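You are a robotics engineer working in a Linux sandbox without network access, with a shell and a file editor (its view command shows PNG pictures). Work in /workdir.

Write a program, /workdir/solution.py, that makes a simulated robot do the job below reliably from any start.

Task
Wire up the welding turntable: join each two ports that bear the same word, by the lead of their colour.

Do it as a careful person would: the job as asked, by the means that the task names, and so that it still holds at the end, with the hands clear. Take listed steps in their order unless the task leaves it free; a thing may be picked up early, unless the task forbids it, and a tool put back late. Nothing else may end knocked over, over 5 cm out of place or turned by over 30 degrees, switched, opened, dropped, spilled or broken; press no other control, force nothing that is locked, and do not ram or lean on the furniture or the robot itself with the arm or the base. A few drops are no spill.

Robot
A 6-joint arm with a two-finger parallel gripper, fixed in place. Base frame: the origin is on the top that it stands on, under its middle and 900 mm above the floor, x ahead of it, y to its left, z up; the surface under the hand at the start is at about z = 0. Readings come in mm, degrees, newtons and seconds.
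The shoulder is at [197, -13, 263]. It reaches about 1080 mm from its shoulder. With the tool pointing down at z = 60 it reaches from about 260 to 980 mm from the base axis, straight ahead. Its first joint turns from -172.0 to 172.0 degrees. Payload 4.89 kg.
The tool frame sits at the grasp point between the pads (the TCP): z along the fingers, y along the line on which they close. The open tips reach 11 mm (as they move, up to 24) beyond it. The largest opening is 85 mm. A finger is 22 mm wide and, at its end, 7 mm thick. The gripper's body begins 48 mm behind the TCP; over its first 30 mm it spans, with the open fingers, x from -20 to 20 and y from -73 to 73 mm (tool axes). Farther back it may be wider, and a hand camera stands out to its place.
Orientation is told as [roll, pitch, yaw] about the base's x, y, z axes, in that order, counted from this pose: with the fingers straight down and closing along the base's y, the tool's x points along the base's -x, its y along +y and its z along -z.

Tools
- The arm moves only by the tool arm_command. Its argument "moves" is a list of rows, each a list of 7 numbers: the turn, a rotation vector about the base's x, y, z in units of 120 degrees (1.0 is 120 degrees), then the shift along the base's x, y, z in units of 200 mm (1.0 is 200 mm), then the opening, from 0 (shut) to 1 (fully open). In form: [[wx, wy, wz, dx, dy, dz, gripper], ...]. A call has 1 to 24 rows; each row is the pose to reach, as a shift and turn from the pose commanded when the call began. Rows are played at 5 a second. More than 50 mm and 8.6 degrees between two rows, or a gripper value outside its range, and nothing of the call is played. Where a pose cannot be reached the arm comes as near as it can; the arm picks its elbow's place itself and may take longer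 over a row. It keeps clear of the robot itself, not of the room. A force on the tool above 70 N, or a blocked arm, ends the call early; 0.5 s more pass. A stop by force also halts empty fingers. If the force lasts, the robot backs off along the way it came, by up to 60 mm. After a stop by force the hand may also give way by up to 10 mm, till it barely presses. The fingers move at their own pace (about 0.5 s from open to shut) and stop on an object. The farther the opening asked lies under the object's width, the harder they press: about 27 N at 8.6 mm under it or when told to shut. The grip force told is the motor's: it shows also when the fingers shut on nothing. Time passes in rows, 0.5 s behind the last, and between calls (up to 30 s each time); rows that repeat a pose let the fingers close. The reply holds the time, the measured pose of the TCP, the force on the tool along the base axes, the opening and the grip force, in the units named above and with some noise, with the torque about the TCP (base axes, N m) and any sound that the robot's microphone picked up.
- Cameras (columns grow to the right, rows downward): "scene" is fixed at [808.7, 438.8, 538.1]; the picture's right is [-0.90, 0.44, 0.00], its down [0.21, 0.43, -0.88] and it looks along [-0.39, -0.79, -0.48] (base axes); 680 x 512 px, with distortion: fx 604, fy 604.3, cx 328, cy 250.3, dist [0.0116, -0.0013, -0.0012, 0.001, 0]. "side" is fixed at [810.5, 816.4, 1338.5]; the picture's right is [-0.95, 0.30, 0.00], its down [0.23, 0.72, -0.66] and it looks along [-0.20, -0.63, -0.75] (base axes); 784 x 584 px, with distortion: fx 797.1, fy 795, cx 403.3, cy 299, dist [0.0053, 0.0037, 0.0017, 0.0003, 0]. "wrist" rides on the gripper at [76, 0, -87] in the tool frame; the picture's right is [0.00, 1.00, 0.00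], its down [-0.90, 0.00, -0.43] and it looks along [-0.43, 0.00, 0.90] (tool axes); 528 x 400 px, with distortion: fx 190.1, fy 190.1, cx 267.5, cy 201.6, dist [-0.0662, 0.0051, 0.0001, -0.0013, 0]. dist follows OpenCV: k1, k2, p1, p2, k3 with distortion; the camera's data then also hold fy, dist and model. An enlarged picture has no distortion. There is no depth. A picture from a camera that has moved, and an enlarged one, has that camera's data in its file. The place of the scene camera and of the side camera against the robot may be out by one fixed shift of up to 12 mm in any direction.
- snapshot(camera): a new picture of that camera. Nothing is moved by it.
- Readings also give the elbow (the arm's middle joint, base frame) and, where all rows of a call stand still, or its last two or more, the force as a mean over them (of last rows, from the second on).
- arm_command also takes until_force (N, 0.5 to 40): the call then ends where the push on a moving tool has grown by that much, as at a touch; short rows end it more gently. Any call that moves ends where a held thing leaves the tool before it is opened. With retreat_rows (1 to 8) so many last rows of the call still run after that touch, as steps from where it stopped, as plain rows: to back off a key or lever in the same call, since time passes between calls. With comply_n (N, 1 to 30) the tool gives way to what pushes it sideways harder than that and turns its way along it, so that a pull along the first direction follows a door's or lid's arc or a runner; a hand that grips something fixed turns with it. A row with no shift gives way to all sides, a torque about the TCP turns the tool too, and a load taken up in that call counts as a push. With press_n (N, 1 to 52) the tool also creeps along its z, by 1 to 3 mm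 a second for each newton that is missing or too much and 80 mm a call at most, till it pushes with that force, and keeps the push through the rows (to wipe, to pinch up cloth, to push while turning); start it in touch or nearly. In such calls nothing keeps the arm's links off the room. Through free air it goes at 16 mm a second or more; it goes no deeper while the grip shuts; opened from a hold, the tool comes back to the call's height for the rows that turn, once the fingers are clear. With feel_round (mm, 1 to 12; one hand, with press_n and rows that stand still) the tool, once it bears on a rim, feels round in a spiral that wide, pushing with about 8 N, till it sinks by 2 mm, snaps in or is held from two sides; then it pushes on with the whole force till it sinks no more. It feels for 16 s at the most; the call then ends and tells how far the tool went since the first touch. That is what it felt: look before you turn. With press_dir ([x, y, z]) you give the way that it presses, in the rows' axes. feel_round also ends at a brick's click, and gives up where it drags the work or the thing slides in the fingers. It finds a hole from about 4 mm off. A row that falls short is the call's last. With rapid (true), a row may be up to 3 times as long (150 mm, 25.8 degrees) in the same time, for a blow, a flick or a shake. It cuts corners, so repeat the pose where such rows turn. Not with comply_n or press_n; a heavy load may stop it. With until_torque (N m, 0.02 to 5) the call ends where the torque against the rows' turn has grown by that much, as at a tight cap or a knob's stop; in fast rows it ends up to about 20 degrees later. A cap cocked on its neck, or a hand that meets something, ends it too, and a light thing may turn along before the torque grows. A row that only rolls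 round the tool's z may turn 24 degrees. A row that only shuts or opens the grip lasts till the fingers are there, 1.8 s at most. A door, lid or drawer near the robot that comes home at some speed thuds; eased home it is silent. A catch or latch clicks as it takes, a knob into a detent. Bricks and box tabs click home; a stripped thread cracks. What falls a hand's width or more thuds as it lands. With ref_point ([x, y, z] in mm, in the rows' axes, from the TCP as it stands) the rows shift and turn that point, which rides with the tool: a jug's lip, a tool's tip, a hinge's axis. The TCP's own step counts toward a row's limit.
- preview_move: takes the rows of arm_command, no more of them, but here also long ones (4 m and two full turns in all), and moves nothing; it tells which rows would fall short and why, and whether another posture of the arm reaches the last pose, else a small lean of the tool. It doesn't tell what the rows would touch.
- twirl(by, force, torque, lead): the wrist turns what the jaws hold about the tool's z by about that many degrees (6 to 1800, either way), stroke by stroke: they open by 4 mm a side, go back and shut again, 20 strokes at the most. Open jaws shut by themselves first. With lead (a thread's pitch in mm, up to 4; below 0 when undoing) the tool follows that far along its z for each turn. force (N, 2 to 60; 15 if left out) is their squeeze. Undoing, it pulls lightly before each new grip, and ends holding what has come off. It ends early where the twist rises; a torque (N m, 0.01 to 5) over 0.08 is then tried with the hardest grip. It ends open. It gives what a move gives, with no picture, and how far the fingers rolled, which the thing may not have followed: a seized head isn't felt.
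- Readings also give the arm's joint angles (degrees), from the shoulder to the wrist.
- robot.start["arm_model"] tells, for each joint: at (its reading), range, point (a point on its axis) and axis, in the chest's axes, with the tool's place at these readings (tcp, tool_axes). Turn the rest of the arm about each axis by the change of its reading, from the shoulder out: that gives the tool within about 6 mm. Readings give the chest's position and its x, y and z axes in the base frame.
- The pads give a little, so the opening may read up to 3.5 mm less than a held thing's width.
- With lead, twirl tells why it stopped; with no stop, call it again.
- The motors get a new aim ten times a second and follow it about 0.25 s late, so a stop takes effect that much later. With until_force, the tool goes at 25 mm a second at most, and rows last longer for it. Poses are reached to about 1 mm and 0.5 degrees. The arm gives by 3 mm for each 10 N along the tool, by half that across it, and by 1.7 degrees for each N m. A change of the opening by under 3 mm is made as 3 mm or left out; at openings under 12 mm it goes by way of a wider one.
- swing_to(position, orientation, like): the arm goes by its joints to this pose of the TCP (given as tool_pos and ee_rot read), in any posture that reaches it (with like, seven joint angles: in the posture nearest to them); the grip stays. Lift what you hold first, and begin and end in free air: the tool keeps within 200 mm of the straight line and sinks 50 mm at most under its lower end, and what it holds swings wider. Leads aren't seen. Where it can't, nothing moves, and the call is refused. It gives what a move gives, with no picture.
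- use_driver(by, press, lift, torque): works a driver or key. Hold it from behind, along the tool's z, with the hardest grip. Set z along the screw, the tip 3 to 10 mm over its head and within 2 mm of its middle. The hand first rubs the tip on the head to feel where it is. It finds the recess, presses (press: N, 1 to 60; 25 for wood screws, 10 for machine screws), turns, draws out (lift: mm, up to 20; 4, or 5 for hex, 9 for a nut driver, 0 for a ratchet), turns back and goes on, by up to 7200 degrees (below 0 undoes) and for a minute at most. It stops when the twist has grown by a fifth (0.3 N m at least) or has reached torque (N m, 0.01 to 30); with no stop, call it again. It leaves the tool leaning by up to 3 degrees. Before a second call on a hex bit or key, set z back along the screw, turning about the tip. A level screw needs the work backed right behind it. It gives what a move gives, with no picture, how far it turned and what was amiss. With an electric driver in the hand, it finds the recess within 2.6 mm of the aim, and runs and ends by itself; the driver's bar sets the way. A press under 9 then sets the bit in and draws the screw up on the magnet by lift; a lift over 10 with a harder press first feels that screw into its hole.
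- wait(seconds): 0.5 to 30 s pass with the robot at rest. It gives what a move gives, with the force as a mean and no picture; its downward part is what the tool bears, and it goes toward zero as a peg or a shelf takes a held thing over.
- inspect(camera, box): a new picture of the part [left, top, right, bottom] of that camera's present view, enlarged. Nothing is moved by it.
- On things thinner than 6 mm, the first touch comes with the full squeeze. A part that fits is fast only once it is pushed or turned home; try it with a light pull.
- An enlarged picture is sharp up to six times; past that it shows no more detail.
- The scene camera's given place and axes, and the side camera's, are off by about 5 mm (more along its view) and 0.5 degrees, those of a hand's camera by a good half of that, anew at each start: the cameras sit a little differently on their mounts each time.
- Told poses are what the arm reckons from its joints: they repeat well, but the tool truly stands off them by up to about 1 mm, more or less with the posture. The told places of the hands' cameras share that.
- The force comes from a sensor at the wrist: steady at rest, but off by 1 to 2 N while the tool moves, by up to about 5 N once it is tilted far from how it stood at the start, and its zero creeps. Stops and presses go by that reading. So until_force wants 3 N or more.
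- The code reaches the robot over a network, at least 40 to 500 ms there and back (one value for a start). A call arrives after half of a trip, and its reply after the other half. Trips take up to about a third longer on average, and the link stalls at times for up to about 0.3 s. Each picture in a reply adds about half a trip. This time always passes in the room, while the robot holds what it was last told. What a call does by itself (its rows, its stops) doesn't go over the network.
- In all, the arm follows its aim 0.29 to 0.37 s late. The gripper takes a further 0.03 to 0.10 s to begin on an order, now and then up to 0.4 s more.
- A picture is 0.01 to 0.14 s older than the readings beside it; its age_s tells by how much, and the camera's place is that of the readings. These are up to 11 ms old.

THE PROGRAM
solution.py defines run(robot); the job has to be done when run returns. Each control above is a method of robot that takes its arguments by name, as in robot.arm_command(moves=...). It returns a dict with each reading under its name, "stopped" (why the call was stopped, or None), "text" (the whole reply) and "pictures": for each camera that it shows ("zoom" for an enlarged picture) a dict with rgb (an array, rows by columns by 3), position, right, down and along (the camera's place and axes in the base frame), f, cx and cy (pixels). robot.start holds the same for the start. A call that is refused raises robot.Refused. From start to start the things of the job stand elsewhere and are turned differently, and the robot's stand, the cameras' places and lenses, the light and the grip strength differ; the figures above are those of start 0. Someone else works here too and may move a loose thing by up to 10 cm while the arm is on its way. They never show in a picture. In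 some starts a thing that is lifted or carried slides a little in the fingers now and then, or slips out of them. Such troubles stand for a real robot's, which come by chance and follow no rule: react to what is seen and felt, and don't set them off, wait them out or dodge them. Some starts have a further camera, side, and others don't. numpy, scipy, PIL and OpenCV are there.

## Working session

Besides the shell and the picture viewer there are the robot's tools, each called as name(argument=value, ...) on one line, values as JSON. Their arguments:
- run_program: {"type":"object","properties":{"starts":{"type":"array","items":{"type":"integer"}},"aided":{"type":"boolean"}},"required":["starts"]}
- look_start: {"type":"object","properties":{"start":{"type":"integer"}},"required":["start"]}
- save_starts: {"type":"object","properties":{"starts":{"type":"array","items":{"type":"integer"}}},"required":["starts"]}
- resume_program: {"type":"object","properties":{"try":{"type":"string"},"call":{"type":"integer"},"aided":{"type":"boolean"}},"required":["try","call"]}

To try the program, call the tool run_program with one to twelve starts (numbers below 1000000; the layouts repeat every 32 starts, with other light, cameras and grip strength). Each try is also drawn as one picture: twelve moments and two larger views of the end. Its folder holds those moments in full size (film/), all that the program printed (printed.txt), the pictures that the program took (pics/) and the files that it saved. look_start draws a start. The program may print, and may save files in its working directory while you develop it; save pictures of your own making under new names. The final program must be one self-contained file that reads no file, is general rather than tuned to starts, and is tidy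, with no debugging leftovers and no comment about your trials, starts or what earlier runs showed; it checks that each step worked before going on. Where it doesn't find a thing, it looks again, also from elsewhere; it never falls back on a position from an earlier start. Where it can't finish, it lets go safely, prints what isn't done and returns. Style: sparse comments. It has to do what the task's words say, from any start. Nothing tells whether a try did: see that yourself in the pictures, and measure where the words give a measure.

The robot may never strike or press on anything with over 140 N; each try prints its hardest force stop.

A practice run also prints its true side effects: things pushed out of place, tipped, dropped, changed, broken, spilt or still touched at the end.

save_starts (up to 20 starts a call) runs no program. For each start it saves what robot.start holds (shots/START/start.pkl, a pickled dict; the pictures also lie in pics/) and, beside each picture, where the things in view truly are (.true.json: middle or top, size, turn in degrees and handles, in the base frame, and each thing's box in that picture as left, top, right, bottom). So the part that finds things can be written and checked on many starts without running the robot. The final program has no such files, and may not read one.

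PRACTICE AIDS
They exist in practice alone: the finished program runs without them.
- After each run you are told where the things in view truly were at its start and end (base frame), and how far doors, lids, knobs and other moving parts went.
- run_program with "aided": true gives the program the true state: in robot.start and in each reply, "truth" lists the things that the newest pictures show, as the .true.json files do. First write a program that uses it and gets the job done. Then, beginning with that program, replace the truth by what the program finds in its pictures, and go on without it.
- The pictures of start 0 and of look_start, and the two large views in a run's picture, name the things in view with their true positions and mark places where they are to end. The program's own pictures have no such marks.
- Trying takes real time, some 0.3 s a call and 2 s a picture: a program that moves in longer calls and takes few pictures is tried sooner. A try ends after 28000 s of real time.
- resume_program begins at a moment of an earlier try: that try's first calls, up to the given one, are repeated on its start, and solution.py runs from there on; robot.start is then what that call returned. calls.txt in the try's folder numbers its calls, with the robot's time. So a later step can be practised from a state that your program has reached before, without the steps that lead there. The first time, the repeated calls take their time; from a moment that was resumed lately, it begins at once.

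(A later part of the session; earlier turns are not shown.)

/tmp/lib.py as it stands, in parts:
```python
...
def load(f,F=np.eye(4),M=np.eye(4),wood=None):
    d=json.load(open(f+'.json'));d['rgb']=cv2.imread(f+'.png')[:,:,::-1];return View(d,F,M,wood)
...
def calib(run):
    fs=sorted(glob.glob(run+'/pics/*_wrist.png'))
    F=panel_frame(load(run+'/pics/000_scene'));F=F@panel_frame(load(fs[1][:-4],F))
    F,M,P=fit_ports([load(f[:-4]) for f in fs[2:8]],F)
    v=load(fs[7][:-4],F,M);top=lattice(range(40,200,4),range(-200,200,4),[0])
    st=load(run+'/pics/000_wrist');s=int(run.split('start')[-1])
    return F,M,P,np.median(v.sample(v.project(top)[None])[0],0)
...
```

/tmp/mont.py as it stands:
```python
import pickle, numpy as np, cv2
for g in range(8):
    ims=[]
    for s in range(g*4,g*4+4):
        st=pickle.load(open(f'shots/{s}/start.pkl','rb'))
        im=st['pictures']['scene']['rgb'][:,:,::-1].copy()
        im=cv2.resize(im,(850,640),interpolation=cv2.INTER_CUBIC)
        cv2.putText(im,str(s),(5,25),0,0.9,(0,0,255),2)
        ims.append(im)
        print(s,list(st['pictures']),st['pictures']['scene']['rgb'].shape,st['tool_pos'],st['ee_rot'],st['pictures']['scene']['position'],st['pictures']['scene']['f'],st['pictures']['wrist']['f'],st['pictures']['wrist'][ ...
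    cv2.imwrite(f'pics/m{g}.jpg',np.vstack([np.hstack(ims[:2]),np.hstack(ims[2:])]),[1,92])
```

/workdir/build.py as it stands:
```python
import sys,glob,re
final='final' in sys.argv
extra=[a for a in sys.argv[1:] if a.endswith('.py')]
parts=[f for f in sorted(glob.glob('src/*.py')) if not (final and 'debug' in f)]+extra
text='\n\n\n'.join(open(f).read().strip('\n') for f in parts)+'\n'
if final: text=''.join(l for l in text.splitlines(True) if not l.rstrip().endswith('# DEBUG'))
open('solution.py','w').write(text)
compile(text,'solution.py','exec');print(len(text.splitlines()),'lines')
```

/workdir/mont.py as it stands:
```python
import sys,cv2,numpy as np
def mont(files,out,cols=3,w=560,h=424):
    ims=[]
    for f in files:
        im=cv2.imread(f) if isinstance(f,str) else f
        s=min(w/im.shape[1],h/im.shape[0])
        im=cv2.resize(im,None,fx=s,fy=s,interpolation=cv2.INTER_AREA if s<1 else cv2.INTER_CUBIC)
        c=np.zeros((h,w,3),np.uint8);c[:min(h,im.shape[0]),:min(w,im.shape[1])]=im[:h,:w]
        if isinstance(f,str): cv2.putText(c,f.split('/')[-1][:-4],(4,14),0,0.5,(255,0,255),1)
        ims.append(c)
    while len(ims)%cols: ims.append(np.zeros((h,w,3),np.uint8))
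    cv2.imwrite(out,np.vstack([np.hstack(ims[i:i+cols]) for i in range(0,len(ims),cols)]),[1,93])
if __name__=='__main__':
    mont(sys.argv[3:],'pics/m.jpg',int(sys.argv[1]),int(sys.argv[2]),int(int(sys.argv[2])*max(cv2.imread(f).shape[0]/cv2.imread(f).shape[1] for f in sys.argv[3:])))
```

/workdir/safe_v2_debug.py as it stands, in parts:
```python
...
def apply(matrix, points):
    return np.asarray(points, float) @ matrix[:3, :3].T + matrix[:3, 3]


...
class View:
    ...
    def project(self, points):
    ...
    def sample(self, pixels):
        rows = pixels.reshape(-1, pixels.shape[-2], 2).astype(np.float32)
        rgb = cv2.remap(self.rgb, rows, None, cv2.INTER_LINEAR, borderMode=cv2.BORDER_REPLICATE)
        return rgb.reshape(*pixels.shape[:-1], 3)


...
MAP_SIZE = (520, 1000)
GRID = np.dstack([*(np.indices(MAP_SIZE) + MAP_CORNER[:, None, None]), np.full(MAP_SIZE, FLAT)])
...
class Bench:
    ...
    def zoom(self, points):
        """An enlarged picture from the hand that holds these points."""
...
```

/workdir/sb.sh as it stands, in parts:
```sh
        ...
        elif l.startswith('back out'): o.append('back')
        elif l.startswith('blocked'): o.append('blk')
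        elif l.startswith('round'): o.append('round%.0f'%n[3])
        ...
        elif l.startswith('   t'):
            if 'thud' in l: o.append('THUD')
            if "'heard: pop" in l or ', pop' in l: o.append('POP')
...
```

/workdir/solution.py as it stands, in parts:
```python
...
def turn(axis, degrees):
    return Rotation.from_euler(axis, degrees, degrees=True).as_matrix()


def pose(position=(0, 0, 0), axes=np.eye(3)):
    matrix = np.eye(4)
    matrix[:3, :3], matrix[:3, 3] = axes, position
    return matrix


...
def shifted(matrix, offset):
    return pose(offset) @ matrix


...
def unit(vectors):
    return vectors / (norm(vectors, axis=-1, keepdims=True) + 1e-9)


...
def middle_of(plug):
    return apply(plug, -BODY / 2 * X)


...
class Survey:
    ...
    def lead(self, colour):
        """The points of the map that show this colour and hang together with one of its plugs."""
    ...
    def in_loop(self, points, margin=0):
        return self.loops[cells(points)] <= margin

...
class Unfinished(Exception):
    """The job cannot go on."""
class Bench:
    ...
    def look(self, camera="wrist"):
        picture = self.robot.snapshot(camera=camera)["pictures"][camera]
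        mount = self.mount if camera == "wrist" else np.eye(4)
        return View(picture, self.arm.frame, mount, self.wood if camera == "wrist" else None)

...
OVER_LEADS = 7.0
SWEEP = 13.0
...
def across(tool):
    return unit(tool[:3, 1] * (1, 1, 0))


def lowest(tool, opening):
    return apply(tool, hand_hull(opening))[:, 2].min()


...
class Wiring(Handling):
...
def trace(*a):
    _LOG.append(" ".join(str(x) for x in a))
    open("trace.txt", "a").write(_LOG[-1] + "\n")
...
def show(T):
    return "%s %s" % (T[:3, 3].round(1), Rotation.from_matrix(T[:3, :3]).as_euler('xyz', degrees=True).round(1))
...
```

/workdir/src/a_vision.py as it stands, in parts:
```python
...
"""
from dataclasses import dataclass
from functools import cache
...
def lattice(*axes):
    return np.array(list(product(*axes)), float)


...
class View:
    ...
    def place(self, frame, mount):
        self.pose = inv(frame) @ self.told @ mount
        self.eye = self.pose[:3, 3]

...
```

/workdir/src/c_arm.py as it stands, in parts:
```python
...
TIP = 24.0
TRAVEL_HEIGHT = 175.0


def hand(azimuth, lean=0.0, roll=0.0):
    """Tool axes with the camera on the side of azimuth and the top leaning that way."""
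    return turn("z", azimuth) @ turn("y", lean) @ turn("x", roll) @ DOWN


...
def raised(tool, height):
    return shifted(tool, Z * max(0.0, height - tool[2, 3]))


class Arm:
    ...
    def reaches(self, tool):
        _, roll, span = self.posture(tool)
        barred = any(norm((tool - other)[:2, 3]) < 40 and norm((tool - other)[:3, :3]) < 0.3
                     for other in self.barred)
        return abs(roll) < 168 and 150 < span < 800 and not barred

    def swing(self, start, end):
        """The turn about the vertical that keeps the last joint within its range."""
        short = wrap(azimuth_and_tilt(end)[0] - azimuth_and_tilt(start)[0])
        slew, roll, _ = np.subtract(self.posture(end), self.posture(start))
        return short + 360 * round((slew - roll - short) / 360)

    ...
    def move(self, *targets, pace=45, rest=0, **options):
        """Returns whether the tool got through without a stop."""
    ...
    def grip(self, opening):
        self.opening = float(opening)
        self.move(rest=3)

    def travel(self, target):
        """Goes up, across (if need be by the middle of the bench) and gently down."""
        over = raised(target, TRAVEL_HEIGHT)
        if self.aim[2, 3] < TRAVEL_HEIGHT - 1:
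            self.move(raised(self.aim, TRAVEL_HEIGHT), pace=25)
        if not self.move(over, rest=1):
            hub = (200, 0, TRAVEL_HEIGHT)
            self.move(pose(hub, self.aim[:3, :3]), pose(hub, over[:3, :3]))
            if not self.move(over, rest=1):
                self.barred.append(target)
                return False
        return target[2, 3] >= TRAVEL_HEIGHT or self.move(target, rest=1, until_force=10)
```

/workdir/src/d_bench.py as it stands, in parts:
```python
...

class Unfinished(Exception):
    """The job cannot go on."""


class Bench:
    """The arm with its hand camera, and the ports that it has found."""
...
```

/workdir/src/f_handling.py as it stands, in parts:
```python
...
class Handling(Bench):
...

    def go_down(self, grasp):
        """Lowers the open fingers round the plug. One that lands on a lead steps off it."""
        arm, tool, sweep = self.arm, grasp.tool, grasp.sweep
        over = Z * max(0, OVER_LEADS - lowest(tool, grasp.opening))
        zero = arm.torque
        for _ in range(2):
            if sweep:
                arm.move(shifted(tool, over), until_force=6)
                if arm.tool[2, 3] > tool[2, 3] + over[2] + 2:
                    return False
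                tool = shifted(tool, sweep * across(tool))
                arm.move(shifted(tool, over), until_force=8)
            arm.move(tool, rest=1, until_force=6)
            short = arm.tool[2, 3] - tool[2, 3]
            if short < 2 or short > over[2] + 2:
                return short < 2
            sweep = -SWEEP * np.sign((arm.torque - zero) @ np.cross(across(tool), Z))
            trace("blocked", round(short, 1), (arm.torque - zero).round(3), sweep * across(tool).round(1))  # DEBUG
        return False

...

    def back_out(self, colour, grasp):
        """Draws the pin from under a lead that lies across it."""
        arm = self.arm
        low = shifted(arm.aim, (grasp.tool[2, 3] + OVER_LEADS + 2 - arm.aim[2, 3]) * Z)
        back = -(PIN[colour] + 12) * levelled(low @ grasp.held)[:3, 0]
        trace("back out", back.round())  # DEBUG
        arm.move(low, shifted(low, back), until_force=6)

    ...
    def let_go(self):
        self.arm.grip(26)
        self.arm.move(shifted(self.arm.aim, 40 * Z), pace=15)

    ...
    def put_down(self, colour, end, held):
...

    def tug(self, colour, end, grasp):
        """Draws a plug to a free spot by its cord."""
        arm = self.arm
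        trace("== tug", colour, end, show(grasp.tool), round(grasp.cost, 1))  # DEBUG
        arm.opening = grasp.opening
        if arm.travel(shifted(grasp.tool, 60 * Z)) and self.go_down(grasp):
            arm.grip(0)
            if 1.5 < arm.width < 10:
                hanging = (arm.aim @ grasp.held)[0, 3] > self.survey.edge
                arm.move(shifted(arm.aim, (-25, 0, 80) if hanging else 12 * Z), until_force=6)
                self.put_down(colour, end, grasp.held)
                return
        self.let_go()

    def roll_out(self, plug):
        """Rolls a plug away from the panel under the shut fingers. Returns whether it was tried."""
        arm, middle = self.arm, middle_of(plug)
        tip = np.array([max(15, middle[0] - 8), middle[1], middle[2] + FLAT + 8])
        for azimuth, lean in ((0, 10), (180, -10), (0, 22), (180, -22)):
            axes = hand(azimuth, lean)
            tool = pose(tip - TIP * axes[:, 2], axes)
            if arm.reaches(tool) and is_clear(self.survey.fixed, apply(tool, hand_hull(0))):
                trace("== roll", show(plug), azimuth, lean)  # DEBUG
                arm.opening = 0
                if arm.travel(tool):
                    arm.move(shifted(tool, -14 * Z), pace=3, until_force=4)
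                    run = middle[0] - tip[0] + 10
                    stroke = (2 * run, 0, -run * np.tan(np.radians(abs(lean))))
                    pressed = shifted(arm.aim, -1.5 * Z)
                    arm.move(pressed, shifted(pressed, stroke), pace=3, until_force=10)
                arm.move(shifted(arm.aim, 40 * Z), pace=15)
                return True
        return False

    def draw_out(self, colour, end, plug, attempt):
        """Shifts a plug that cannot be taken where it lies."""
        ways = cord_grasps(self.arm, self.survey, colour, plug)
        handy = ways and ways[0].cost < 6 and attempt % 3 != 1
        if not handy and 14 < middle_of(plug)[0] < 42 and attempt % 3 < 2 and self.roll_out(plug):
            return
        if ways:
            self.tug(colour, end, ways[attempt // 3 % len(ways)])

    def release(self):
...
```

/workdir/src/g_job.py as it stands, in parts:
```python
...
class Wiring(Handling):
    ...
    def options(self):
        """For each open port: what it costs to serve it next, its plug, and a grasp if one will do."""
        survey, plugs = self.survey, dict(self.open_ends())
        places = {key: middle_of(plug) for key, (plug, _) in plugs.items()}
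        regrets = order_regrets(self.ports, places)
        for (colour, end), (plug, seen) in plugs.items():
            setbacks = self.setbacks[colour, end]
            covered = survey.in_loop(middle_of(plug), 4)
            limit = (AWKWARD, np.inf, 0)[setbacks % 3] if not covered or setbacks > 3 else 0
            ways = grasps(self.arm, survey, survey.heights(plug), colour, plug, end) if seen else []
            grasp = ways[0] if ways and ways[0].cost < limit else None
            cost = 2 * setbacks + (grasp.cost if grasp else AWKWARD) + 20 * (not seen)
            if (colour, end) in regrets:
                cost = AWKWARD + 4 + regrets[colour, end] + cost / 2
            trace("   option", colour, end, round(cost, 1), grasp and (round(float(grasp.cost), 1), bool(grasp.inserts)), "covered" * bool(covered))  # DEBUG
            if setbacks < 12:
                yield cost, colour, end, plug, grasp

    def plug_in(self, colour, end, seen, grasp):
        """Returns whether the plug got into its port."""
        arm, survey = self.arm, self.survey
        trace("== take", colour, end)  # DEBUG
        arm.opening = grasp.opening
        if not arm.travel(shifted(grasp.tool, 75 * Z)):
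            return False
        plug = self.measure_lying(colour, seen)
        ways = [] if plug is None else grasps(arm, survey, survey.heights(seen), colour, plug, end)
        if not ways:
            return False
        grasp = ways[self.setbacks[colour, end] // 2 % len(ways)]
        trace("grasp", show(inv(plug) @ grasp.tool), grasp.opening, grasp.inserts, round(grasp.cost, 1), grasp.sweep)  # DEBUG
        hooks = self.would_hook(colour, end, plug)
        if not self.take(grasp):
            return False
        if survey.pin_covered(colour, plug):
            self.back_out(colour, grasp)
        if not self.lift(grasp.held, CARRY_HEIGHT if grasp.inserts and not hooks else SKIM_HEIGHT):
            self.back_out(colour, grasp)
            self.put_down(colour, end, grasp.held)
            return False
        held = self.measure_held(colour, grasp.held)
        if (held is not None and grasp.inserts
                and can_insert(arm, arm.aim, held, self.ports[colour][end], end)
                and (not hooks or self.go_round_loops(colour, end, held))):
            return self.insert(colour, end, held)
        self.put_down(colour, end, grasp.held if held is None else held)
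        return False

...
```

```bash
cd /workdir; cat > /tmp/chart.py <<'P'
exec(open('/tmp/lib.py').read())
def surveys(run):
    F,M,P,wood=calib(run);S=[]
    for f in [f[:-4] for f in sorted(glob.glob(run+'/pics/*zoom.png'),key=lambda f:int(os.path.basename(f).split('_')[0]))]:
        e=apply(inv(F),json.load(open(f+'.json'))['position'])
        if e[2]<335: continue
        if e[0]<140 and (not S or sum(x<140 for _,x in S[-1])==3): S.append([])
        if not S: S.append([])
        S[-1].append((f,e[0]))
    return F,M,wood,[[f for f,x in s] for s in S]
def chart(F,M,wood,fs):
    vs=[load(f,F,M,wood) for f in fs[:3]]
    near=np.argmin([np.abs(v.eye[1]-GRID[...,1]) for v in vs],0)
    im=np.zeros((*MAP_SIZE,3))
    for k,v in enumerate(vs): im[near==k]=v.sample(v.project(GRID))[near==k]
    return np.ascontiguousarray(im[90:450,90:930,::-1].astype(np.uint8))
if __name__=='__main__':
    ims=[]
    for a in sys.argv[1:]:
        r,s,ks=a.split(':');F,M,wood,S=surveys('runs/%s_start%s'%(r,s))
        for k in ks.split(','):
            n='/tmp/c%s_%s.png'%(s,k);cv2.imwrite(n,chart(F,M,wood,S[int(k)]));ims.append(n)
    os.system('python3 mont.py 2 800 '+' '.join(ims))
P
python3 /tmp/chart.py 019:67:0,3,6,10,11,13,14,15
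```

```text
(no output)
```

View /workdir/pics/m.jpg

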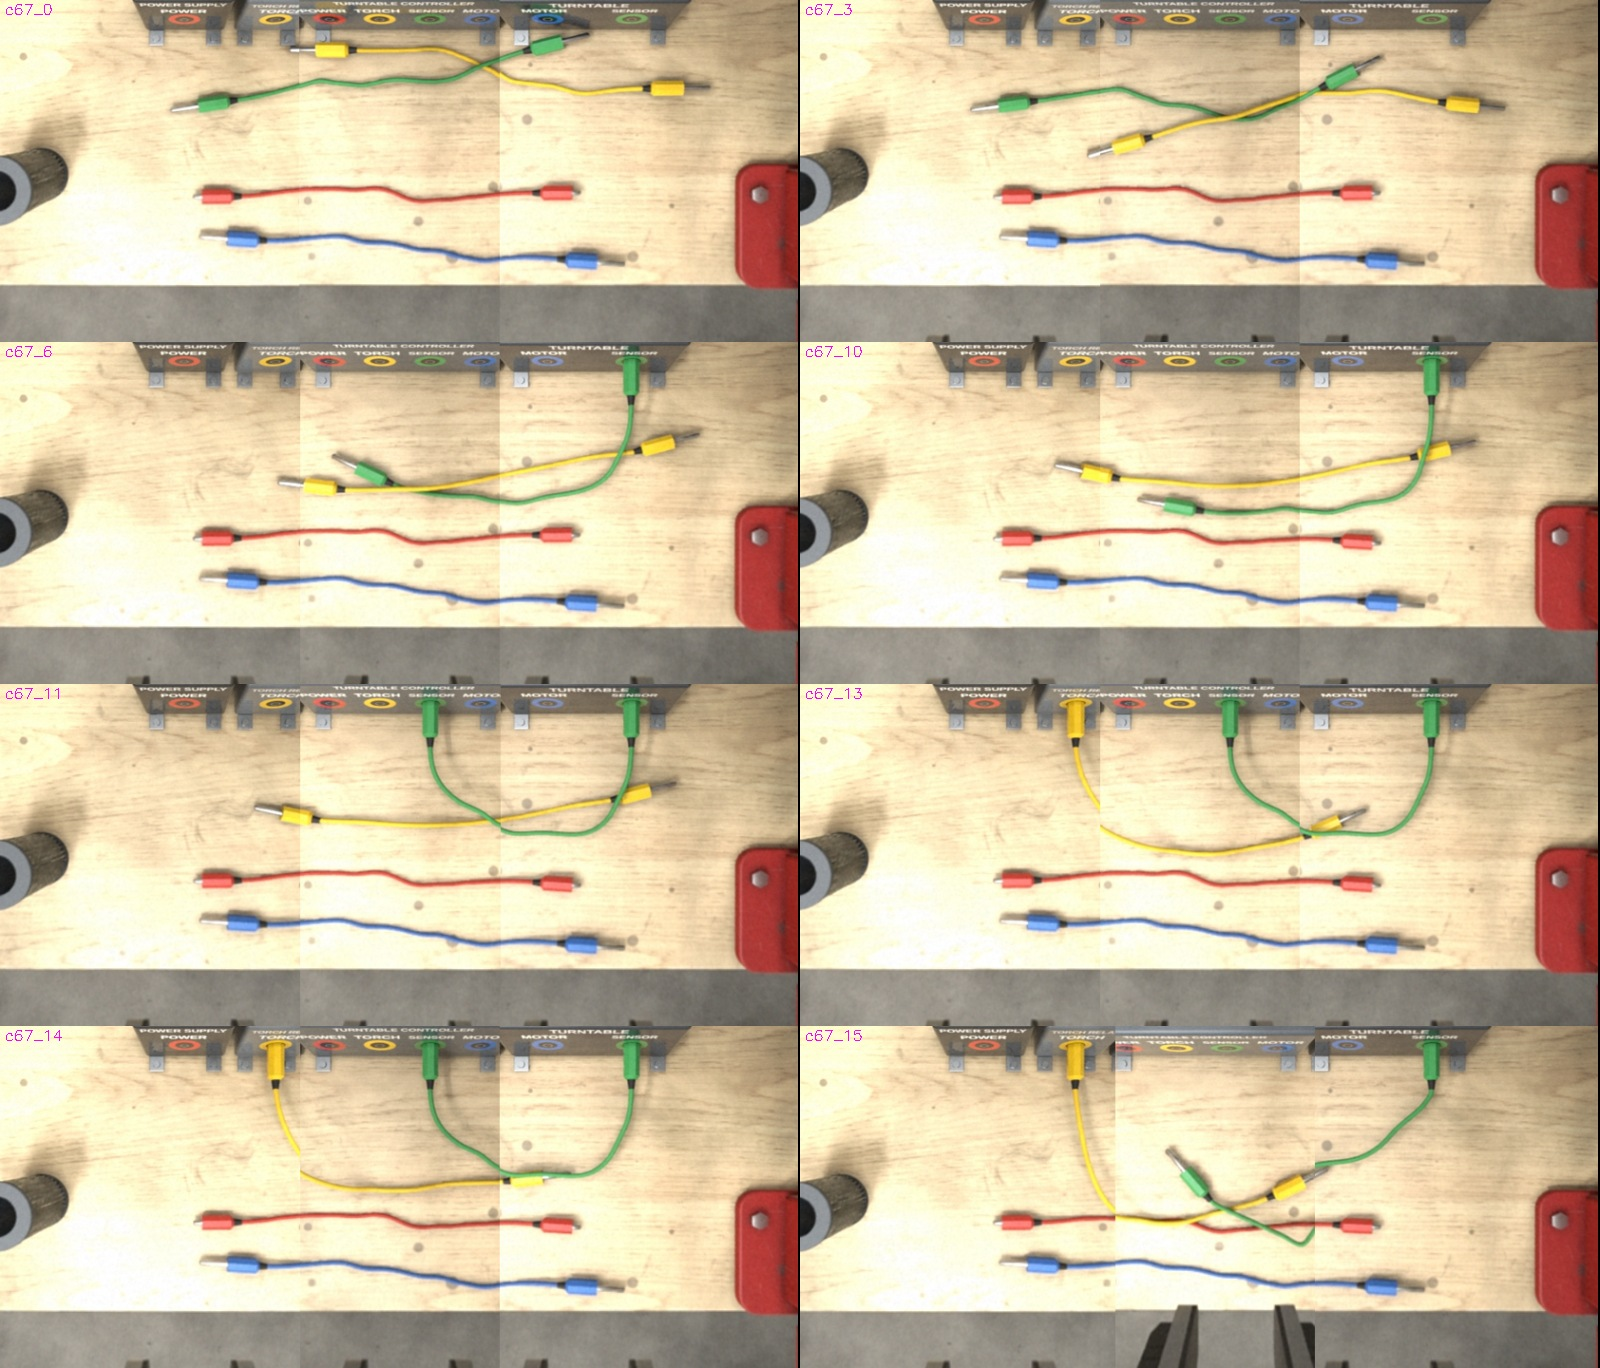

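```bash
cd /workdir; cat /tmp/lib.py; ls -t exp | head; grep -n " 80[0-9]\.[0-9] s" runs/019_start67/calls.txt; grep -l "resume\|F *=" exp/* | head -3
```

```text
import sys,types,os,json,pickle,glob,time,re
os.chdir('/workdir');sys.path.insert(0,'/workdir')
m=types.ModuleType('m');sys.modules['m']=m
exec('\n'.join(open(f).read() for f in sorted(glob.glob('src/*.py'))),m.__dict__)
m.trace=print
globals().update({k:v for k,v in m.__dict__.items() if not k.startswith('__')})
from mont import mont
def load(f,F=np.eye(4),M=np.eye(4),wood=None):
    d=json.load(open(f+'.json'));d['rgb']=cv2.imread(f+'.png')[:,:,::-1];return View(d,F,M,wood)
def overlay(v,col,plug,tool=None,k=2):
    im=v.rgb[:,:,::-1].astype(np.uint8).copy();im=cv2.resize(im,None,fx=k,fy=k,interpolation=cv2.INTER_CUBIC)
    E=m.visible_edges(v,col,plug,True,tool);p=E[0];o=E[2];w=m.edge_matches(v,col,plug,E,.5)[2]
    for q,ww,oo in zip(v.project(apply(plug,p)),w,o): cv2.circle(im,tuple(((q*k+(k-1)/2)*8).round().astype(int).tolist()),12,(255,255,255) if ww>.2 else (255,0,255),-1,cv2.LINE_AA,3)
    return im
def crop(im,v,plug,w=440,h=640,k=2):
    c=(v.project(apply(plug,-15*X))*k).astype(int);c=np.clip(c,[w//2,h//2],[im.shape[1]-w//2,im.shape[0]-h//2]);return im[c[1]-h//2:c[1]+h//2,c[0]-w//2:c[0]+w//2]
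def calib(run):
    fs=sorted(glob.glob(run+'/pics/*_wrist.png'))
    F=panel_frame(load(run+'/pics/000_scene'));F=F@panel_frame(load(fs[1][:-4],F))
    F,M,P=fit_ports([load(f[:-4]) for f in fs[2:8]],F)
    v=load(fs[7][:-4],F,M);top=lattice(range(40,200,4),range(-200,200,4),[0])
    st=load(run+'/pics/000_wrist');s=int(run.split('start')[-1])
    return F,M,P,np.median(v.sample(v.project(top)[None])[0],0)
NOM=pose([76,0,-86.6],np.array([[0,1,0],[-.9033,0,-.429],[-.429,0,.9033]]).T)
roll.py
reach.py
survey.py
323:323 800.9 s arm_command
324:324 803.1 s arm_command
325:325 804.8 s arm_command
326:326 807.4 s arm_command
327:327 808.6 s arm_command
```

```bash
cd /workdir; cat > /tmp/mkres.py <<'P'
# mkres.py run body.py : builds solution.py that resumes with the run's calibration
exec(open('/tmp/lib.py').read())
run=sys.argv[1];F,M,P,wood=calib('runs/'+run);s=int(run.split('start')[-1])
st=pickle.load(open('shots/%d/start.pkl'%(s%32),'rb'))
first={k:st[k] for k in('arm_model','chest position','tool_pos','ee_rot','gripper_width')}
w=load('runs/%s/pics/000_wrist'%run)
txt='''
import json
_F=np.array(%r);_M=np.array(%r);_P={k:[np.array(p) for p in v] for k,v in %r.items()};_W=np.array(%r);_first=%r;_pic=%r;_cam=np.array(%r)
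def resumed(robot):
    now=robot.start
    _pic["rgb"]=np.zeros((400,528,3),np.uint8)
    robot.start={**now,**_first,"pictures":{"wrist":_pic}}
    job=Wiring(robot);job.arm.reply=now;job.arm.frame=_F;job.arm.aim=job.arm.tool;job.arm.opening=min(85,job.arm.width)
    job.mount,job.ports,job.wood,job.camera=_M,_P,_W,_cam
    job.find_ports=lambda:None
    return job
'''
pic=json.load(open('runs/%s/pics/000_wrist.json'%run))
l=[x for x in open('runs/%s/trace.txt'%run) if x.startswith('camera')][0];n=[float(x) for x in re.findall(r'-?\d+\.?\d*',l)]
cam=pose(n[:3],turn('xyz',n[3:6]))
J=lambda o:json.loads(json.dumps(o,default=lambda a:np.asarray(a).tolist()))
open('/tmp/res.py','w').write(txt%(F.tolist(),M.tolist(),J(P),wood.tolist(),J(first),pic,cam.tolist())+open(sys.argv[2]).read())
os.system('python3 build.py /tmp/res.py')
P
python3 - <<'P'
def sub(f, a, b):
    t=open('src/'+f).read()
    assert t.count(a)==1,(f,a,t.count(a))
    open('src/'+f,'w').write(t.replace(a,b))
sub('c_arm.py','''TRAVEL_HEIGHT = 175.0
''','''TRAVEL_HEIGHT = 175.0
CLEAR_HEIGHT = 220.0
''')
sub('c_arm.py','''    def travel(self, target):''','''    def withdraw(self):
        """Goes up gently. A hand that has hooked a lead gives way, opens and tries again."""
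        low, zero = raised(self.aim, 55), self.force
        for spin in (0, 0, 35, -70, 70, -35, None):
            if self.move(raised(self.aim, CLEAR_HEIGHT), until_force=6):
                return
            if spin is None:
                raise Unfinished("the hand is caught in a lead")
            trace("hooked", (self.force - zero).round(1))  # DEBUG
            low = shifted(low, 15 * unit((self.force - zero) * (1, 1, 0)))
            low = pose(low[:3, 3], turn("z", spin) @ low[:3, :3])
            self.opening = 50.0
            self.move(low, rest=3, until_force=12)

    def travel(self, target):''')
P
cat > exp/hook.py <<'P'
def run(robot):
    job=resumed(robot)
    try: job.arm.withdraw()
    except Unfinished as e: print(e)
    job.look()
    print("\n".join(l[:170] for l in _LOG))
P
python3 /tmp/mkres.py 019_start67 exp/hook.py
```

```text
1555 lines
```

resume_program(try="019_start67", call=325)

```text
start 67: the program ran to its end; ended at 817 s after 4 calls; force stops 0; side effects: none; picture: runs/020_start67/film.png
truly, at the start (base frame, mm): red lead middle [591.0, -163.0, 3.0]; red plug middle [718.0, -288.0, 7.0], turned -134.0 degrees; red plug middle [463.0, -38.0, 7.0], turned -134.0 degrees; yellow lead middle [414.0, -172.0, 3.0]; yellow plug middle [531.0, -319.0, 7.0], turned -136.0 degrees; yellow plug middle [296.0, -27.0, 7.0], turned -134.0 degrees; blue lead middle [613.0, -103.0, 3.0]; blue plug middle [738.0, -245.0, 7.0], turned -139.0 degrees; blue plug middle [489.0, 39.0, 7.0], turned -139.0 degrees; green lead middle [509.0, -253.0, 5.0]; green plug middle [660.0, -366.0, 7.0], turned -126.0 degrees; green plug middle [352.0, -150.0, 8.0], turned -127.0 degrees; vice screw bar middle [385.0, 272.0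, 46.0], turned to -0.0 degrees (shut 0.0, open 200.0); vice jaw middle [332.0, 219.0, 70.0], slid to 0.0 (shut 0.0, open 80.0)
truly, at the end (base frame, mm): red lead middle [592.0, -161.0, 3.0]; red plug middle [718.0, -288.0, 7.0], turned -134.0 degrees; red plug middle [468.0, -33.0, 7.0], turned -139.0 degrees; yellow lead middle [608.0, -230.0, 22.0]; yellow plug middle [560.0, -371.0, 40.0], turned 135.0 degrees; yellow plug middle [491.0, -121.0, 7.0], turned 69.0 degrees; blue lead middle [613.0, -103.0, 3.0]; blue plug middle [738.0, -245.0, 7.0], turned -139.0 degrees; blue plug middle [489.0, 39.0, 7.0], turned -139.0 degrees; green lead middle [437.0, -119.0, 32.0]; green plug middle [441.0, -252.0, 40.0], turned 135.0 degrees; green plug middle [293.0, -104.0, 40.0], turned -46.0 degrees; right workbench drawer middle [371.0, -83.0, -122.0], slid to 0.0 (shut 0.0, open 415.0); vice jaw middle [332.0, 219.0, 70.0], slid to 0.0 (shut 0.0, open 80.0); hammer middle [198.0, -368.0, 16.0], turned -45.0 degrees
truly, parts that move: vice screw bar turns from 0 (shut) to 200 (open) degrees: -0 at the start, -0 to -0 on the way, -0 at the end; vice jaw slides from 0 (shut) to 80 (open) mm: 0 at the start, 0 to 0 on the way, 0 at the end; right workbench drawer slides from 0 (shut) to 415 (open) mm: 0 at the start, 0 to 0 on the way, 0 at the end; left workbench drawer slides from 0 (shut) to 415 (open) mm: 0 at the start, 0 to 0 on the way, 0 at the end
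   t807 [137.   52.5 220. ] az96 [  0. -21.] err [  -2.1    0.2 -130.3] F [-3.4  0.7 -2.7] T [ 0.05 -0.01 -0.05] w 26.7 j7 4 {'until_force': 6} ['stopped in row 1: the fo
hooked [-2.6 -0.1 -0.9]
   t810 [122.   52.1  68.1] az96 [  0. -21.] err [ 2.  -0.   0.3] F [-0.3  0.  -0.4] T [ 0.04 -0.06 -0.01] w 49.9 j7 3 {'until_force': 12} 
   t817 [122.5  52.1 220. ] az96 [  0. -21.] err [1.3 0.1 0.3] F [-0.3 -0.1 -0.9] T [ 0.08 -0.08 -0.03] w 49.9 j7 3 {'until_force': 6}
```

```bash
cd /workdir; ls runs | tail -3; sed -n '/def grip/,$p' src/c_arm.py; grep -n "let_go\|\.travel(\|arm.move(" src/f_handling.py src/g_job.py src/d_bench.py | cut -c1-150
```

```text
019_start87
019_start94
020_start67
    def grip(self, opening):
        self.opening = float(opening)
        self.move(rest=3)

    def withdraw(self):
        """Goes up gently. A hand that has hooked a lead gives way, opens and tries again."""
        low, zero = raised(self.aim, 55), self.force
        for spin in (0, 0, 35, -70, 70, -35, None):
            if self.move(raised(self.aim, CLEAR_HEIGHT), until_force=6):
                return
            if spin is None:
                raise Unfinished("the hand is caught in a lead")
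            trace("hooked", (self.force - zero).round(1))  # DEBUG
            low = shifted(low, 15 * unit((self.force - zero) * (1, 1, 0)))
            low = pose(low[:3, 3], turn("z", spin) @ low[:3, :3])
            self.opening = 50.0
            self.move(low, rest=3, until_force=12)

    def travel(self, target):
        """Goes up, across (if need be by the middle of the bench) and gently down."""
        over = raised(target, TRAVEL_HEIGHT)
        if self.aim[2, 3] < TRAVEL_HEIGHT - 1:
            self.move(raised(self.aim, TRAVEL_HEIGHT), pace=25)
        if not self.move(over, rest=1):
            hub = (200, 0, TRAVEL_HEIGHT)
            self.move(pose(hub, self.aim[:3, :3]), pose(hub, over[:3, :3]))
            if not self.move(over, rest=1):
                self.barred.append(target)
                return False
        return target[2, 3] >= TRAVEL_HEIGHT or self.move(target, rest=1, until_force=10)
src/f_handling.py:43:        self.arm.move(self.viewpoint((25, home[1, 3], 210), 180), rest=1)
src/f_handling.py:59:                arm.move(shifted(tool, over), until_force=6)
src/f_handling.py:63:                arm.move(shifted(tool, over), until_force=8)
src/f_handling.py:64:            arm.move(tool, rest=1, until_force=6)
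src/f_handling.py:78:            arrived = arm.travel(above)
src/f_handling.py:80:            arrived = arm.move(above, rest=1, until_force=10)
src/f_handling.py:85:            self.let_go()
src/f_handling.py:95:        arm.move(low, shifted(low, back), until_force=6)
src/f_handling.py:99:        return arm.move(raised(arm.aim @ held, height) @ inv(held), rest=1, until_force=6)
src/f_handling.py:101:    def let_go(self):
src/f_handling.py:103:        self.arm.move(shifted(self.arm.aim, 40 * Z), pace=15)
src/f_handling.py:109:        return arm.move(away, plug @ inv(held), rest=1, until_force=6)
src/f_handling.py:141:        return arm.move(*path, until_force=6)
src/f_handling.py:177:        arm.move(shifted(arm.aim, -drop * Z), until_force=6)
src/f_handling.py:178:        self.let_go()
src/f_handling.py:187:            arm.move(shifted(home, (gap - 6.5 - stalls) * X), pace=3, rest=1)
src/f_handling.py:194:            arm.move(shifted(home, (gap - 5) * X), pace=3, rest=1)
src/f_handling.py:195:        arm.move(shifted(arm.aim, X * (arm.tool - arm.aim)[0, 3]), pace=3)
src/f_handling.py:206:                arm.move(at_port(before, 8) @ inv(held), rest=1, until_force=10)
src/f_handling.py:212:                if not arm.move(*approach, rest=2, until_force=10):
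src/f_handling.py:219:                        arm.move(shifted(arm.aim, X * (before - (arm.aim @ held)[:3, 3])), pace=5)
src/f_handling.py:221:                self.let_go()
src/f_handling.py:234:        if arm.travel(drooping(colour, port, gap) @ grip):
src/f_handling.py:237:                arm.move(at_port(port, gap) @ grip, pace=3, rest=1)
src/f_handling.py:242:        if self.arm.move(shifted(self.arm.aim, (PIN[colour] + 15) * X), pace=5, until_force=30):
src/f_handling.py:245:            self.let_go()
src/f_handling.py:253:            self.let_go()
src/f_handling.py:262:            self.let_go()
src/f_handling.py:275:        if arm.travel(shifted(grasp.tool, 60 * Z)) and self.go_down(grasp):
src/f_handling.py:279:                arm.move(shifted(arm.aim, (-25, 0, 80) if hanging else 12 * Z), until_force=6)
src/f_handling.py:282:        self.let_go()
src/f_handling.py:294:                if arm.travel(tool):
src/f_handling.py:295:                    arm.move(shifted(tool, -14 * Z), pace=3, until_force=4)
src/f_handling.py:299:                    arm.move(pressed, shifted(pressed, stroke), pace=3, until_force=10)
src/f_handling.py:300:                arm.move(shifted(arm.aim, 40 * Z), pace=15)
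src/f_handling.py:317:            arm.move(shifted(arm.aim, (2 - lowest(arm.aim, arm.width)) * Z), until_force=4)
src/f_handling.py:318:            self.let_go()
src/g_job.py:22:                self.arm.travel(self.viewpoint((x, y, 360), 180))
src/g_job.py:82:        if not arm.travel(shifted(grasp.tool, 75 * Z)):
src/g_job.py:152:        self.arm.move(raised(self.arm.aim, 250), pace=25)
src/d_bench.py:49:        return arm.move(*stops, raised(target, height), target, rest=1)
src/d_bench.py:92:                self.arm.travel(self.viewpoint((x + shift, y, z + shift), azimuth, lean))
```

```bash
cd /workdir; python3 - <<'P'
import glob,re,numpy as np
R=[]
for f in glob.glob('runs/01[4-9]_start*/trace.txt'):
    s=int(re.search(r'start(\d+)',f).group(1))
    t=open(f).read()
    c=open(f.replace('trace.txt','printed.txt')).read()
    import pickle,json
    tr=json.load(open(sorted(glob.glob('shots/%d/pics/*scene.true.json'%(s%32)))[0]))
    for l in t.split('\n'):
        m=re.match(r'\s+t\d+ \[([^\]]*)\] az(\S+) \[([^\]]*)\]',l)
        if m:
            p=np.array(m.group(1).split(),float)
            if p[1]>240 and p[0]<130 and p[2]<200: R.append((round(np.hypot(p[0]+128.2,p[1]-463.6)),s%32,p.round().tolist(),m.group(2),m.group(3),'out of reach' in l))
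for r in sorted(R)[:26]: print(r)
P
sed -n 170,215p runs/019_start82/trace.txt | grep -v "^   \(gap\|fits\)" | cut -c1-150 | grep -v "273\." | head -30
```

```text
(238, 29, [50.0, 306.0, 104.0], '88', '16.  0.', False)
(238, 29, [50.0, 306.0, 175.0], '88', '16.  0.', False)
(238, 29, [50.0, 306.0, 175.0], '88', '16.  0.', False)
(239, 29, [51.0, 305.0, 175.0], '-151', '-5. -0.', False)
(240, 29, [51.0, 305.0, 29.0], '-91', '-16.  -0.', False)
(240, 29, [51.0, 305.0, 29.0], '-91', '-16.  -0.', False)
(240, 29, [51.0, 305.0, 99.0], '-91', '-16.  -0.', False)
(240, 29, [51.0, 305.0, 104.0], '-91', '-16.  -0.', False)
(240, 29, [51.0, 305.0, 175.0], '-91', '-16.  -0.', False)
(248, 18, [54.0, 295.0, 175.0], '84', '20. -0.', True)
(248, 18, [54.0, 295.0, 175.0], '84', '20. -0.', True)
(249, 18, [54.0, 294.0, 175.0], '-96', '-20.  -0.', True)
(249, 18, [54.0, 294.0, 175.0], '-96', '-20.  -0.', True)
(251, 18, [54.0, 290.0, 175.0], '-96', '-20.  -0.', True)
(251, 18, [54.0, 290.0, 175.0], '-96', '-20.  -0.', True)
(252, 18, [55.0, 290.0, 175.0], '-96', '-20.  -0.', True)
(252, 18, [55.0, 290.0, 175.0], '-96', '-20.  -0.', True)
(267, 30, [18.0, 240.0, 60.0], '-179', ' -0. -21.', False)
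(267, 30, [18.0, 240.0, 60.0], '-179', ' -0. -22.', False)
(267, 30, [18.0, 240.0, 60.0], '-179', ' -0. -22.', False)
(267, 30, [19.0, 240.0, 60.0], '-179', ' -0. -21.', False)
(269, 30, [23.0, 240.0, 60.0], '-179', ' -0. -21.', False)
(269, 30, [23.0, 240.0, 60.0], '-179', ' -0. -21.', False)
(269, 30, [23.0, 240.0, 60.0], '-179', ' -0. -22.', False)
(269, 30, [23.0, 240.0, 60.0], '-179', ' -0. -22.', False)
(269, 30, [23.0, 240.0, 100.0], '-179', ' -0. -22.', False)
   loose red 1.48 [173. 146.] 88
   loose red 1.48 [ 174. -214.] -88
   loose green 1.47 [ 46. 296.] 84
   loose green 1.23 [ 18. -66.] -88
   loose blue 1.47 [ 235. -219.] -84
   loose blue 1.41 [217. 141.] 92
   option red 0 32.3 (0.0, True) 
   option red 1 48.2 (0.0, True) 
   option green 0 17.5 None covered
   option green 1 19.5 None 
   option blue 0 55.1 (0.0, True) 
   option blue 1 24.8 (0.0, True) 
== roll [ 18.5 -81.    7.4] [  0.   0. -88.] 0 10
   t272 [ 50.6 -98.8 194.6] az36 [-0.  8.] err [-0.2  0.1  0.3] F [ 0.1 -0.3 -0.1] T [ 0.02 -0.01  0.01] w 0.0 j7 62  
   t274 [ 19.2 -66.  175. ] az0 [ 0. 10.] err [ 0.2 -0.1  0. ] F [-0.3 -0.4 -0.8] T [ 0.04 -0.03  0.01] w 0.0 j7 97  
   t280 [ 19.2 -66.   46.4] az0 [ 0. 10.] err [-0.2  0.5 -0.2] F [-0.5 -0.8 -0.6] T [ 0.08 -0.07  0.  ] w 0.0 j7 97 {'until_force': 10} 
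   t282 [ 19.2 -66.   32.4] az0 [ 0. 10.] err [0.1 0.1 6.6] F [-0.2 -0.9  0.6] T [ 0.06 -0.06 -0.01] w 0.0 j7 97 {'until_force': 4} ['stopped in row 5
   t285 [ 45.2 -65.9  35.2] az0 [ 0. 10.] err [-0.3 -0.   1.6] F [-0.5  1.   4.7] T [ 0.1   0.03 -0.03] w 0.0 j7 100 {'until_force': 10} 
   t286 [ 45.2 -65.9  75.2] az0 [ 0. 10.] err [-0.2  0.2 -0.3] F [-0.1 -0.6 -1.2] T [ 0.07  0.01 -0.02] w 0.0 j7 100  
   t288 [ 45.2 -65.9 175. ] az0 [ 0. 10.] err [-0.5  0.2  0.6] F [ 0.  -0.4 -1.2] T [0.04 0.02 0.  ] w 0.0 j7 100  
   t293 [ 150.2 -197.2  253.6] az144 [0. 2.] err [-0.1  0.5 -0.1] F [ 0.5 -0.1 -0.8] T [0.01 0.07 0.  ] w 0.0 j7 -41  
   loose red 1.48 [173. 146.] 88
   loose red 1.48 [ 174. -214.] -88
   loose green 1.47 [ 59. 296.] 84
   loose green 1.41 [ 26. -68.] -92
   loose blue 1.47 [ 235. -219.] -84
   loose blue 1.42 [217. 140.] 92
   option red 0 32.4 (0.0, True) 
   option red 1 48.3 (0.0, True) 
   option green 0 18.5 None covered
```

```bash
cd /workdir; python3 - <<'P'
def sub(f, a, b):
    t=open('src/'+f).read()
    assert t.count(a)==1,(f,a,t.count(a))
    open('src/'+f,'w').write(t.replace(a,b))
# Unfinished goes to the arm's part
sub('d_bench.py','''class Unfinished(Exception):
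    """The job cannot go on."""


''','')
sub('c_arm.py','''def hand(azimuth''','''class Unfinished(Exception):
    """The job cannot go on."""


def hand(azimuth''')
sub('c_arm.py','''            if self.move(raised(self.aim, CLEAR_HEIGHT), until_force=6):
                return
''','''            self.move(raised(self.aim, CLEAR_HEIGHT), until_force=6)
            if "force" not in str(self.reply["stopped"]):
                return
''')
sub('c_arm.py','''            self.move(raised(self.aim, TRAVEL_HEIGHT), pace=25)
''','''            self.withdraw()
''')
sub('c_arm.py','''        return abs(roll) < 168 and 150 < span < 800 and not barred
''','''        radius = norm(((self.frame @ tool)[:3, 3] - self.shoulder)[:2])
        return abs(roll) < 168 and 150 < span < 800 and radius > 260 and not barred
''')
sub('f_handling.py','''        self.arm.move(shifted(self.arm.aim, 40 * Z), pace=15)

    def carry''','''        self.arm.withdraw()

    def carry''')
sub('f_handling.py','''                arm.move(shifted(arm.aim, 40 * Z), pace=15)
                return True''','''                arm.withdraw()
                return True''')
sub('f_handling.py','''                        arm.move(shifted(arm.aim, X * (before - (arm.aim @ held)[:3, 3])), pace=5)
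''','''                        back = X * (before - (arm.aim @ held)[:3, 3])
                        arm.move(shifted(arm.aim, back), pace=5, until_force=30)
''')
sub('g_job.py','''        self.arm.move(raised(self.arm.aim, 250), pace=25)''','''        self.arm.move(raised(self.arm.aim, 250), until_force=10)''')

# covered: the fingers would meet a loop
sub('g_job.py','''            covered = survey.in_loop(middle_of(plug), 4)
''','''            covered = survey.in_loop(apply(plug, lattice((-28, -8), (-16, 16), [0])), 2).any()
''')

# going down
t=open('src/f_handling.py').read()
a=t.index('    def go_down(self'); b=t.index('    def back_out(self')
t=t[:a]+'''    def go_down(self, grasp, tries):
        """Lowers the open fingers. One that lands on a lead steps off it for the next try.

        Returns how far they stay short, or None where they met something higher than a lead.
        """
        arm, tool, sweep = self.arm, grasp.tool, grasp.sweep
        over = Z * max(0, OVER_LEADS - lowest(tool, grasp.opening))
        zero = arm.torque
        for _ in range(tries):
            if sweep:
                arm.move(shifted(tool, over), until_force=6)
                if arm.tool[2, 3] > tool[2, 3] + over[2] + 2:
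                    return None
                tool = shifted(tool, sweep * across(tool))
                arm.move(shifted(tool, over), until_force=8)
            arm.move(tool, rest=1, until_force=6)
            short = arm.tool[2, 3] - tool[2, 3]
            if short < 2:
                return 0
            if short > over[2] + 2:
                return None
            sweep = -SWEEP * np.sign((arm.torque - zero) @ np.cross(across(tool), Z))
            trace("blocked", round(short, 1), (arm.torque - zero).round(3), sweep * across(tool).round(1))  # DEBUG
        return short

    def take(self, grasp):
        """Returns the grasp that the fingers have on the plug, or None."""
        arm = self.arm
        arm.opening = grasp.opening
        above = shifted(grasp.tool, 75 * Z)
        if abs(arm.swing(arm.aim, above)) > 30:
            arrived = arm.travel(above)
        else:
            arrived = arm.move(above, rest=1, until_force=10)
        short = self.go_down(grasp, 2) if arrived else None
        if short is None:
            return None
        if short:
            # A shallow hold is enough to move the plug to a better place.
            arm.move(shifted(arm.aim, 0.7 * Z), pace=3)
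            tool = shifted(grasp.tool, (short + 0.7) * Z)
            grasp = replace(grasp, tool=tool, held=inv(tool) @ grasp.tool @ grasp.held, inserts=False)
        arm.grip(0)
        if 12 < arm.width < 16.8:
            return grasp
        self.let_go()
        return None

'''+t[b:]
a=t.index('    def tug(self'); b=t.index('    def roll_out(self')
t=t[:a]+'''    def tug(self, colour, end, grasp):
        """Draws a plug to a free spot by its cord. Returns whether the cord was taken."""
        arm = self.arm
        trace("== tug", colour, end, show(grasp.tool), round(grasp.cost, 1))  # DEBUG
        arm.opening = grasp.opening
        if not arm.travel(shifted(grasp.tool, 60 * Z)) or self.go_down(grasp, 1) != 0:
            return False
        arm.grip(0)
        if not 1.5 < arm.width < 10:
            self.let_go()
            return False
        hanging = (arm.aim @ grasp.held)[0, 3] > self.survey.edge
        arm.move(shifted(arm.aim, (-25, 0, 80) if hanging else 12 * Z), until_force=6)
        self.put_down(colour, end, grasp.held)
        return True

'''+t[b:]
open('src/f_handling.py','w').write(t)
sub('f_handling.py','''        if ways:
            self.tug(colour, end, ways[attempt // 3 % len(ways)])
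''','''        first = attempt // 3 % max(1, len(ways))
        for grasp in ways[first:first + 2]:
            if self.tug(colour, end, grasp):
                return
''')
sub('g_job.py','''        if not self.take(grasp):
            return False
''','''        grasp = self.take(grasp)
        if grasp is None:
            return False
''')
sub('a_vision.py','from dataclasses import dataclass','from dataclasses import dataclass, replace')
P
python3 - <<'P'
t=open('/workdir/sb.sh').read()
t=t.replace("        elif l.startswith('blocked')","        elif l.startswith('hooked'): o.append('HOOKED')\n        elif l.startswith('blocked')")
t=t.replace("            if 'thud' in l","            if 'out of reach' in l: o.append('REACH')\n            if 'thud' in l")
open('/workdir/sb.sh','w').write(t)
P
python3 build.py; python3 -m pyflakes solution.py 2>&1 | head; grep -h "stopped in row" runs/019_start67/trace.txt | head -1 | cut -c100-300
```

```text
1556 lines
python3.13: No module named pyflakes
01] w 0.0 j7 91 {'until_force': 4} ['stopped in row 5: the force on the tool changed by as much as was asked; the commanded pose now lies on the ro']
```

run_program(starts=[72])

```text
start 72: the program ran to its end; ended at 1337 s after 533 calls; force stops 0; side effects: none; picture: runs/021_start72/film.png
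truly, at the start (base frame, mm): red lead middle [345.0, 313.0, 3.0]; red plug middle [523.0, 307.0, 7.0], turned -92.0 degrees; red plug middle [166.0, 318.0, 7.0], turned -92.0 degrees; yellow lead middle [361.0, 197.0, 3.0]; yellow plug middle [546.0, 188.0, 7.0], turned -84.0 degrees; yellow plug middle [176.0, 233.0, 7.0], turned -99.0 degrees; blue lead middle [510.0, 346.0, 3.0]; blue plug middle [699.0, 334.0, 7.0], turned -94.0 degrees; blue plug middle [322.0, 359.0, 7.0], turned -94.0 degrees; green lead middle [451.0, 223.0, 5.0]; green plug middle [638.0, 222.0, 7.0], turned -101.0 degrees; green plug middle [276.0, 163.0, 8.0], turned -68.0 degrees; hammer middle [350.0, -120.0, 16.0], turned 0.0 degrees; fresh filter middle [850.0, 283.0, 43.0], turned 180.0 degrees; brass wing nut middle [947.0, 133.0, 91.0], turned 180.0 degrees
truly, at the end (base frame, mm): red lead middle [611.0, 234.0, 27.0]; red plug middle [696.0, 144.0, 40.0], turned -179.0 degrees; red plug middle [536.0, 144.0, 40.0], turned 0.0 degrees; yellow lead middle [539.0, 238.0, 25.0]; yellow plug middle [609.0, 134.0, 40.0], turned -178.0 degrees; yellow plug middle [488.0, 134.0, 40.0], turned 1.0 degrees; blue lead middle [346.0, 240.0, 26.0]; blue plug middle [392.0, 134.0, 40.0], turned -180.0 degrees; blue plug middle [310.0, 134.0, 40.0], turned 1.0 degrees; green lead middle [381.0, 291.0, 21.0]; green plug middle [440.0, 134.0, 40.0], turned 1.0 degrees; green plug middle [223.0, 369.0, 7.0], turned 83.0 degrees; fresh filter middle [850.0, 283.0, 43.0], turned 180.0 degrees; brass wing nut middle [947.0, 133.0, 91.0], turned 180.0 degrees; intake cowl middle [1030.0, 133.0, 162.0], turned 180.0 degrees; extractor housing middle [1030.0, 133.0, 96.0], turned 180.0 degrees
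truly, parts that move: right workbench drawer slides from 0 (shut) to 415 (open) mm: 0 at the start, 0 to 0 on the way, 0 at the end; vice jaw slides from 0 (shut) to 80 (open) mm: 0 at the start, 0 to 0 on the way, 0 at the end; vice screw bar turns from 0 (shut) to 200 (open) degrees: -0 at the start, -0 to -0 on the way, -0 at the end; left workbench drawer slides from 0 (shut) to 415 (open) mm: 0 at the start, 0 to 0 on the way, 0 at the end
Not done: the right green port has no plug home in it.
setbacks {('yellow', 1): 1, ('green', 0): 3, ('green', 1): 12} presses 0 gaps -2.0 0.0
```

```bash
cd /workdir; ./sb.sh 021 72; python3 /tmp/chart.py 021:72:1,2,3,4,5,6,7,10; grep -n "option green 1\|loose green\|^==" runs/021_start72/trace.txt | tail -12 | cut -c1-150
```

```text
# 72 0:y0 @60,-90/-84 | 1:y1 @90,157/108 c5 stop(96,137,26) blk stop(109,141,26) blk put135,128 | 2:y1 @135,129/106 | 3:g1 @90,178/109 c3 put120,223 | 4:g1 @119,223/90 c3 put90,269 | 5:r0 @178,-78/-93 | 6:r1 @216,40/76 | 7:b1 @231,146/86 | 8:b0 @223,-114/-74 | 9:tug g1 @90,213 c0 put135,274 | 10:g1 @133,274/93 c3 put180,260 | 11:g1 @181,260/87 c3 put135,245 | 12:tug g0 @134,-8 c5 put210,-156 | 13:tug g1 @147,192 c0 | 14:tug g1 @150,180 c1 put195,248 | 15:g1 @193,250/94 c3 put150,279 REACH | 16:tug g0 @152,-0 c5 put210,-131 | 17:tug g0 @172,-27 c4 put210,-69 | 18:g0 @189,-69/-95 | 19:g1 @163,304/93 c3 back put120,248 | 20:tug g1 @142,211 c1 put180,226 | 21:g1 @198,271/92 c3 put150,272 REACH | 22:g1 @147,274/106 c3 put195,244 | 23:tug g1 @206,162 c3 put195,205
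   seats 
725:== tug green 1 [142.1 211.1  24.6] [-180.     0.   124.7] 0.8
746:   loose green 1.45 [198. 256.] 88
747:   option green 1 21.0 (3.0, False) 
748:== take green 1
775:   loose green 1.45 [150. 260.] 104
776:   option green 1 23.0 (3.0, False) 
777:== take green 1
804:   loose green 1.4 [196. 235.] 100
805:   option green 1 31.0 None 
806:== tug green 1 [205.5 162.2  24.6] [-180.     0.   -94.4] 2.6
827:   loose green 1.43 [239. 231.] 80
828:   option green 1 27.0 (3.0, False) 
```

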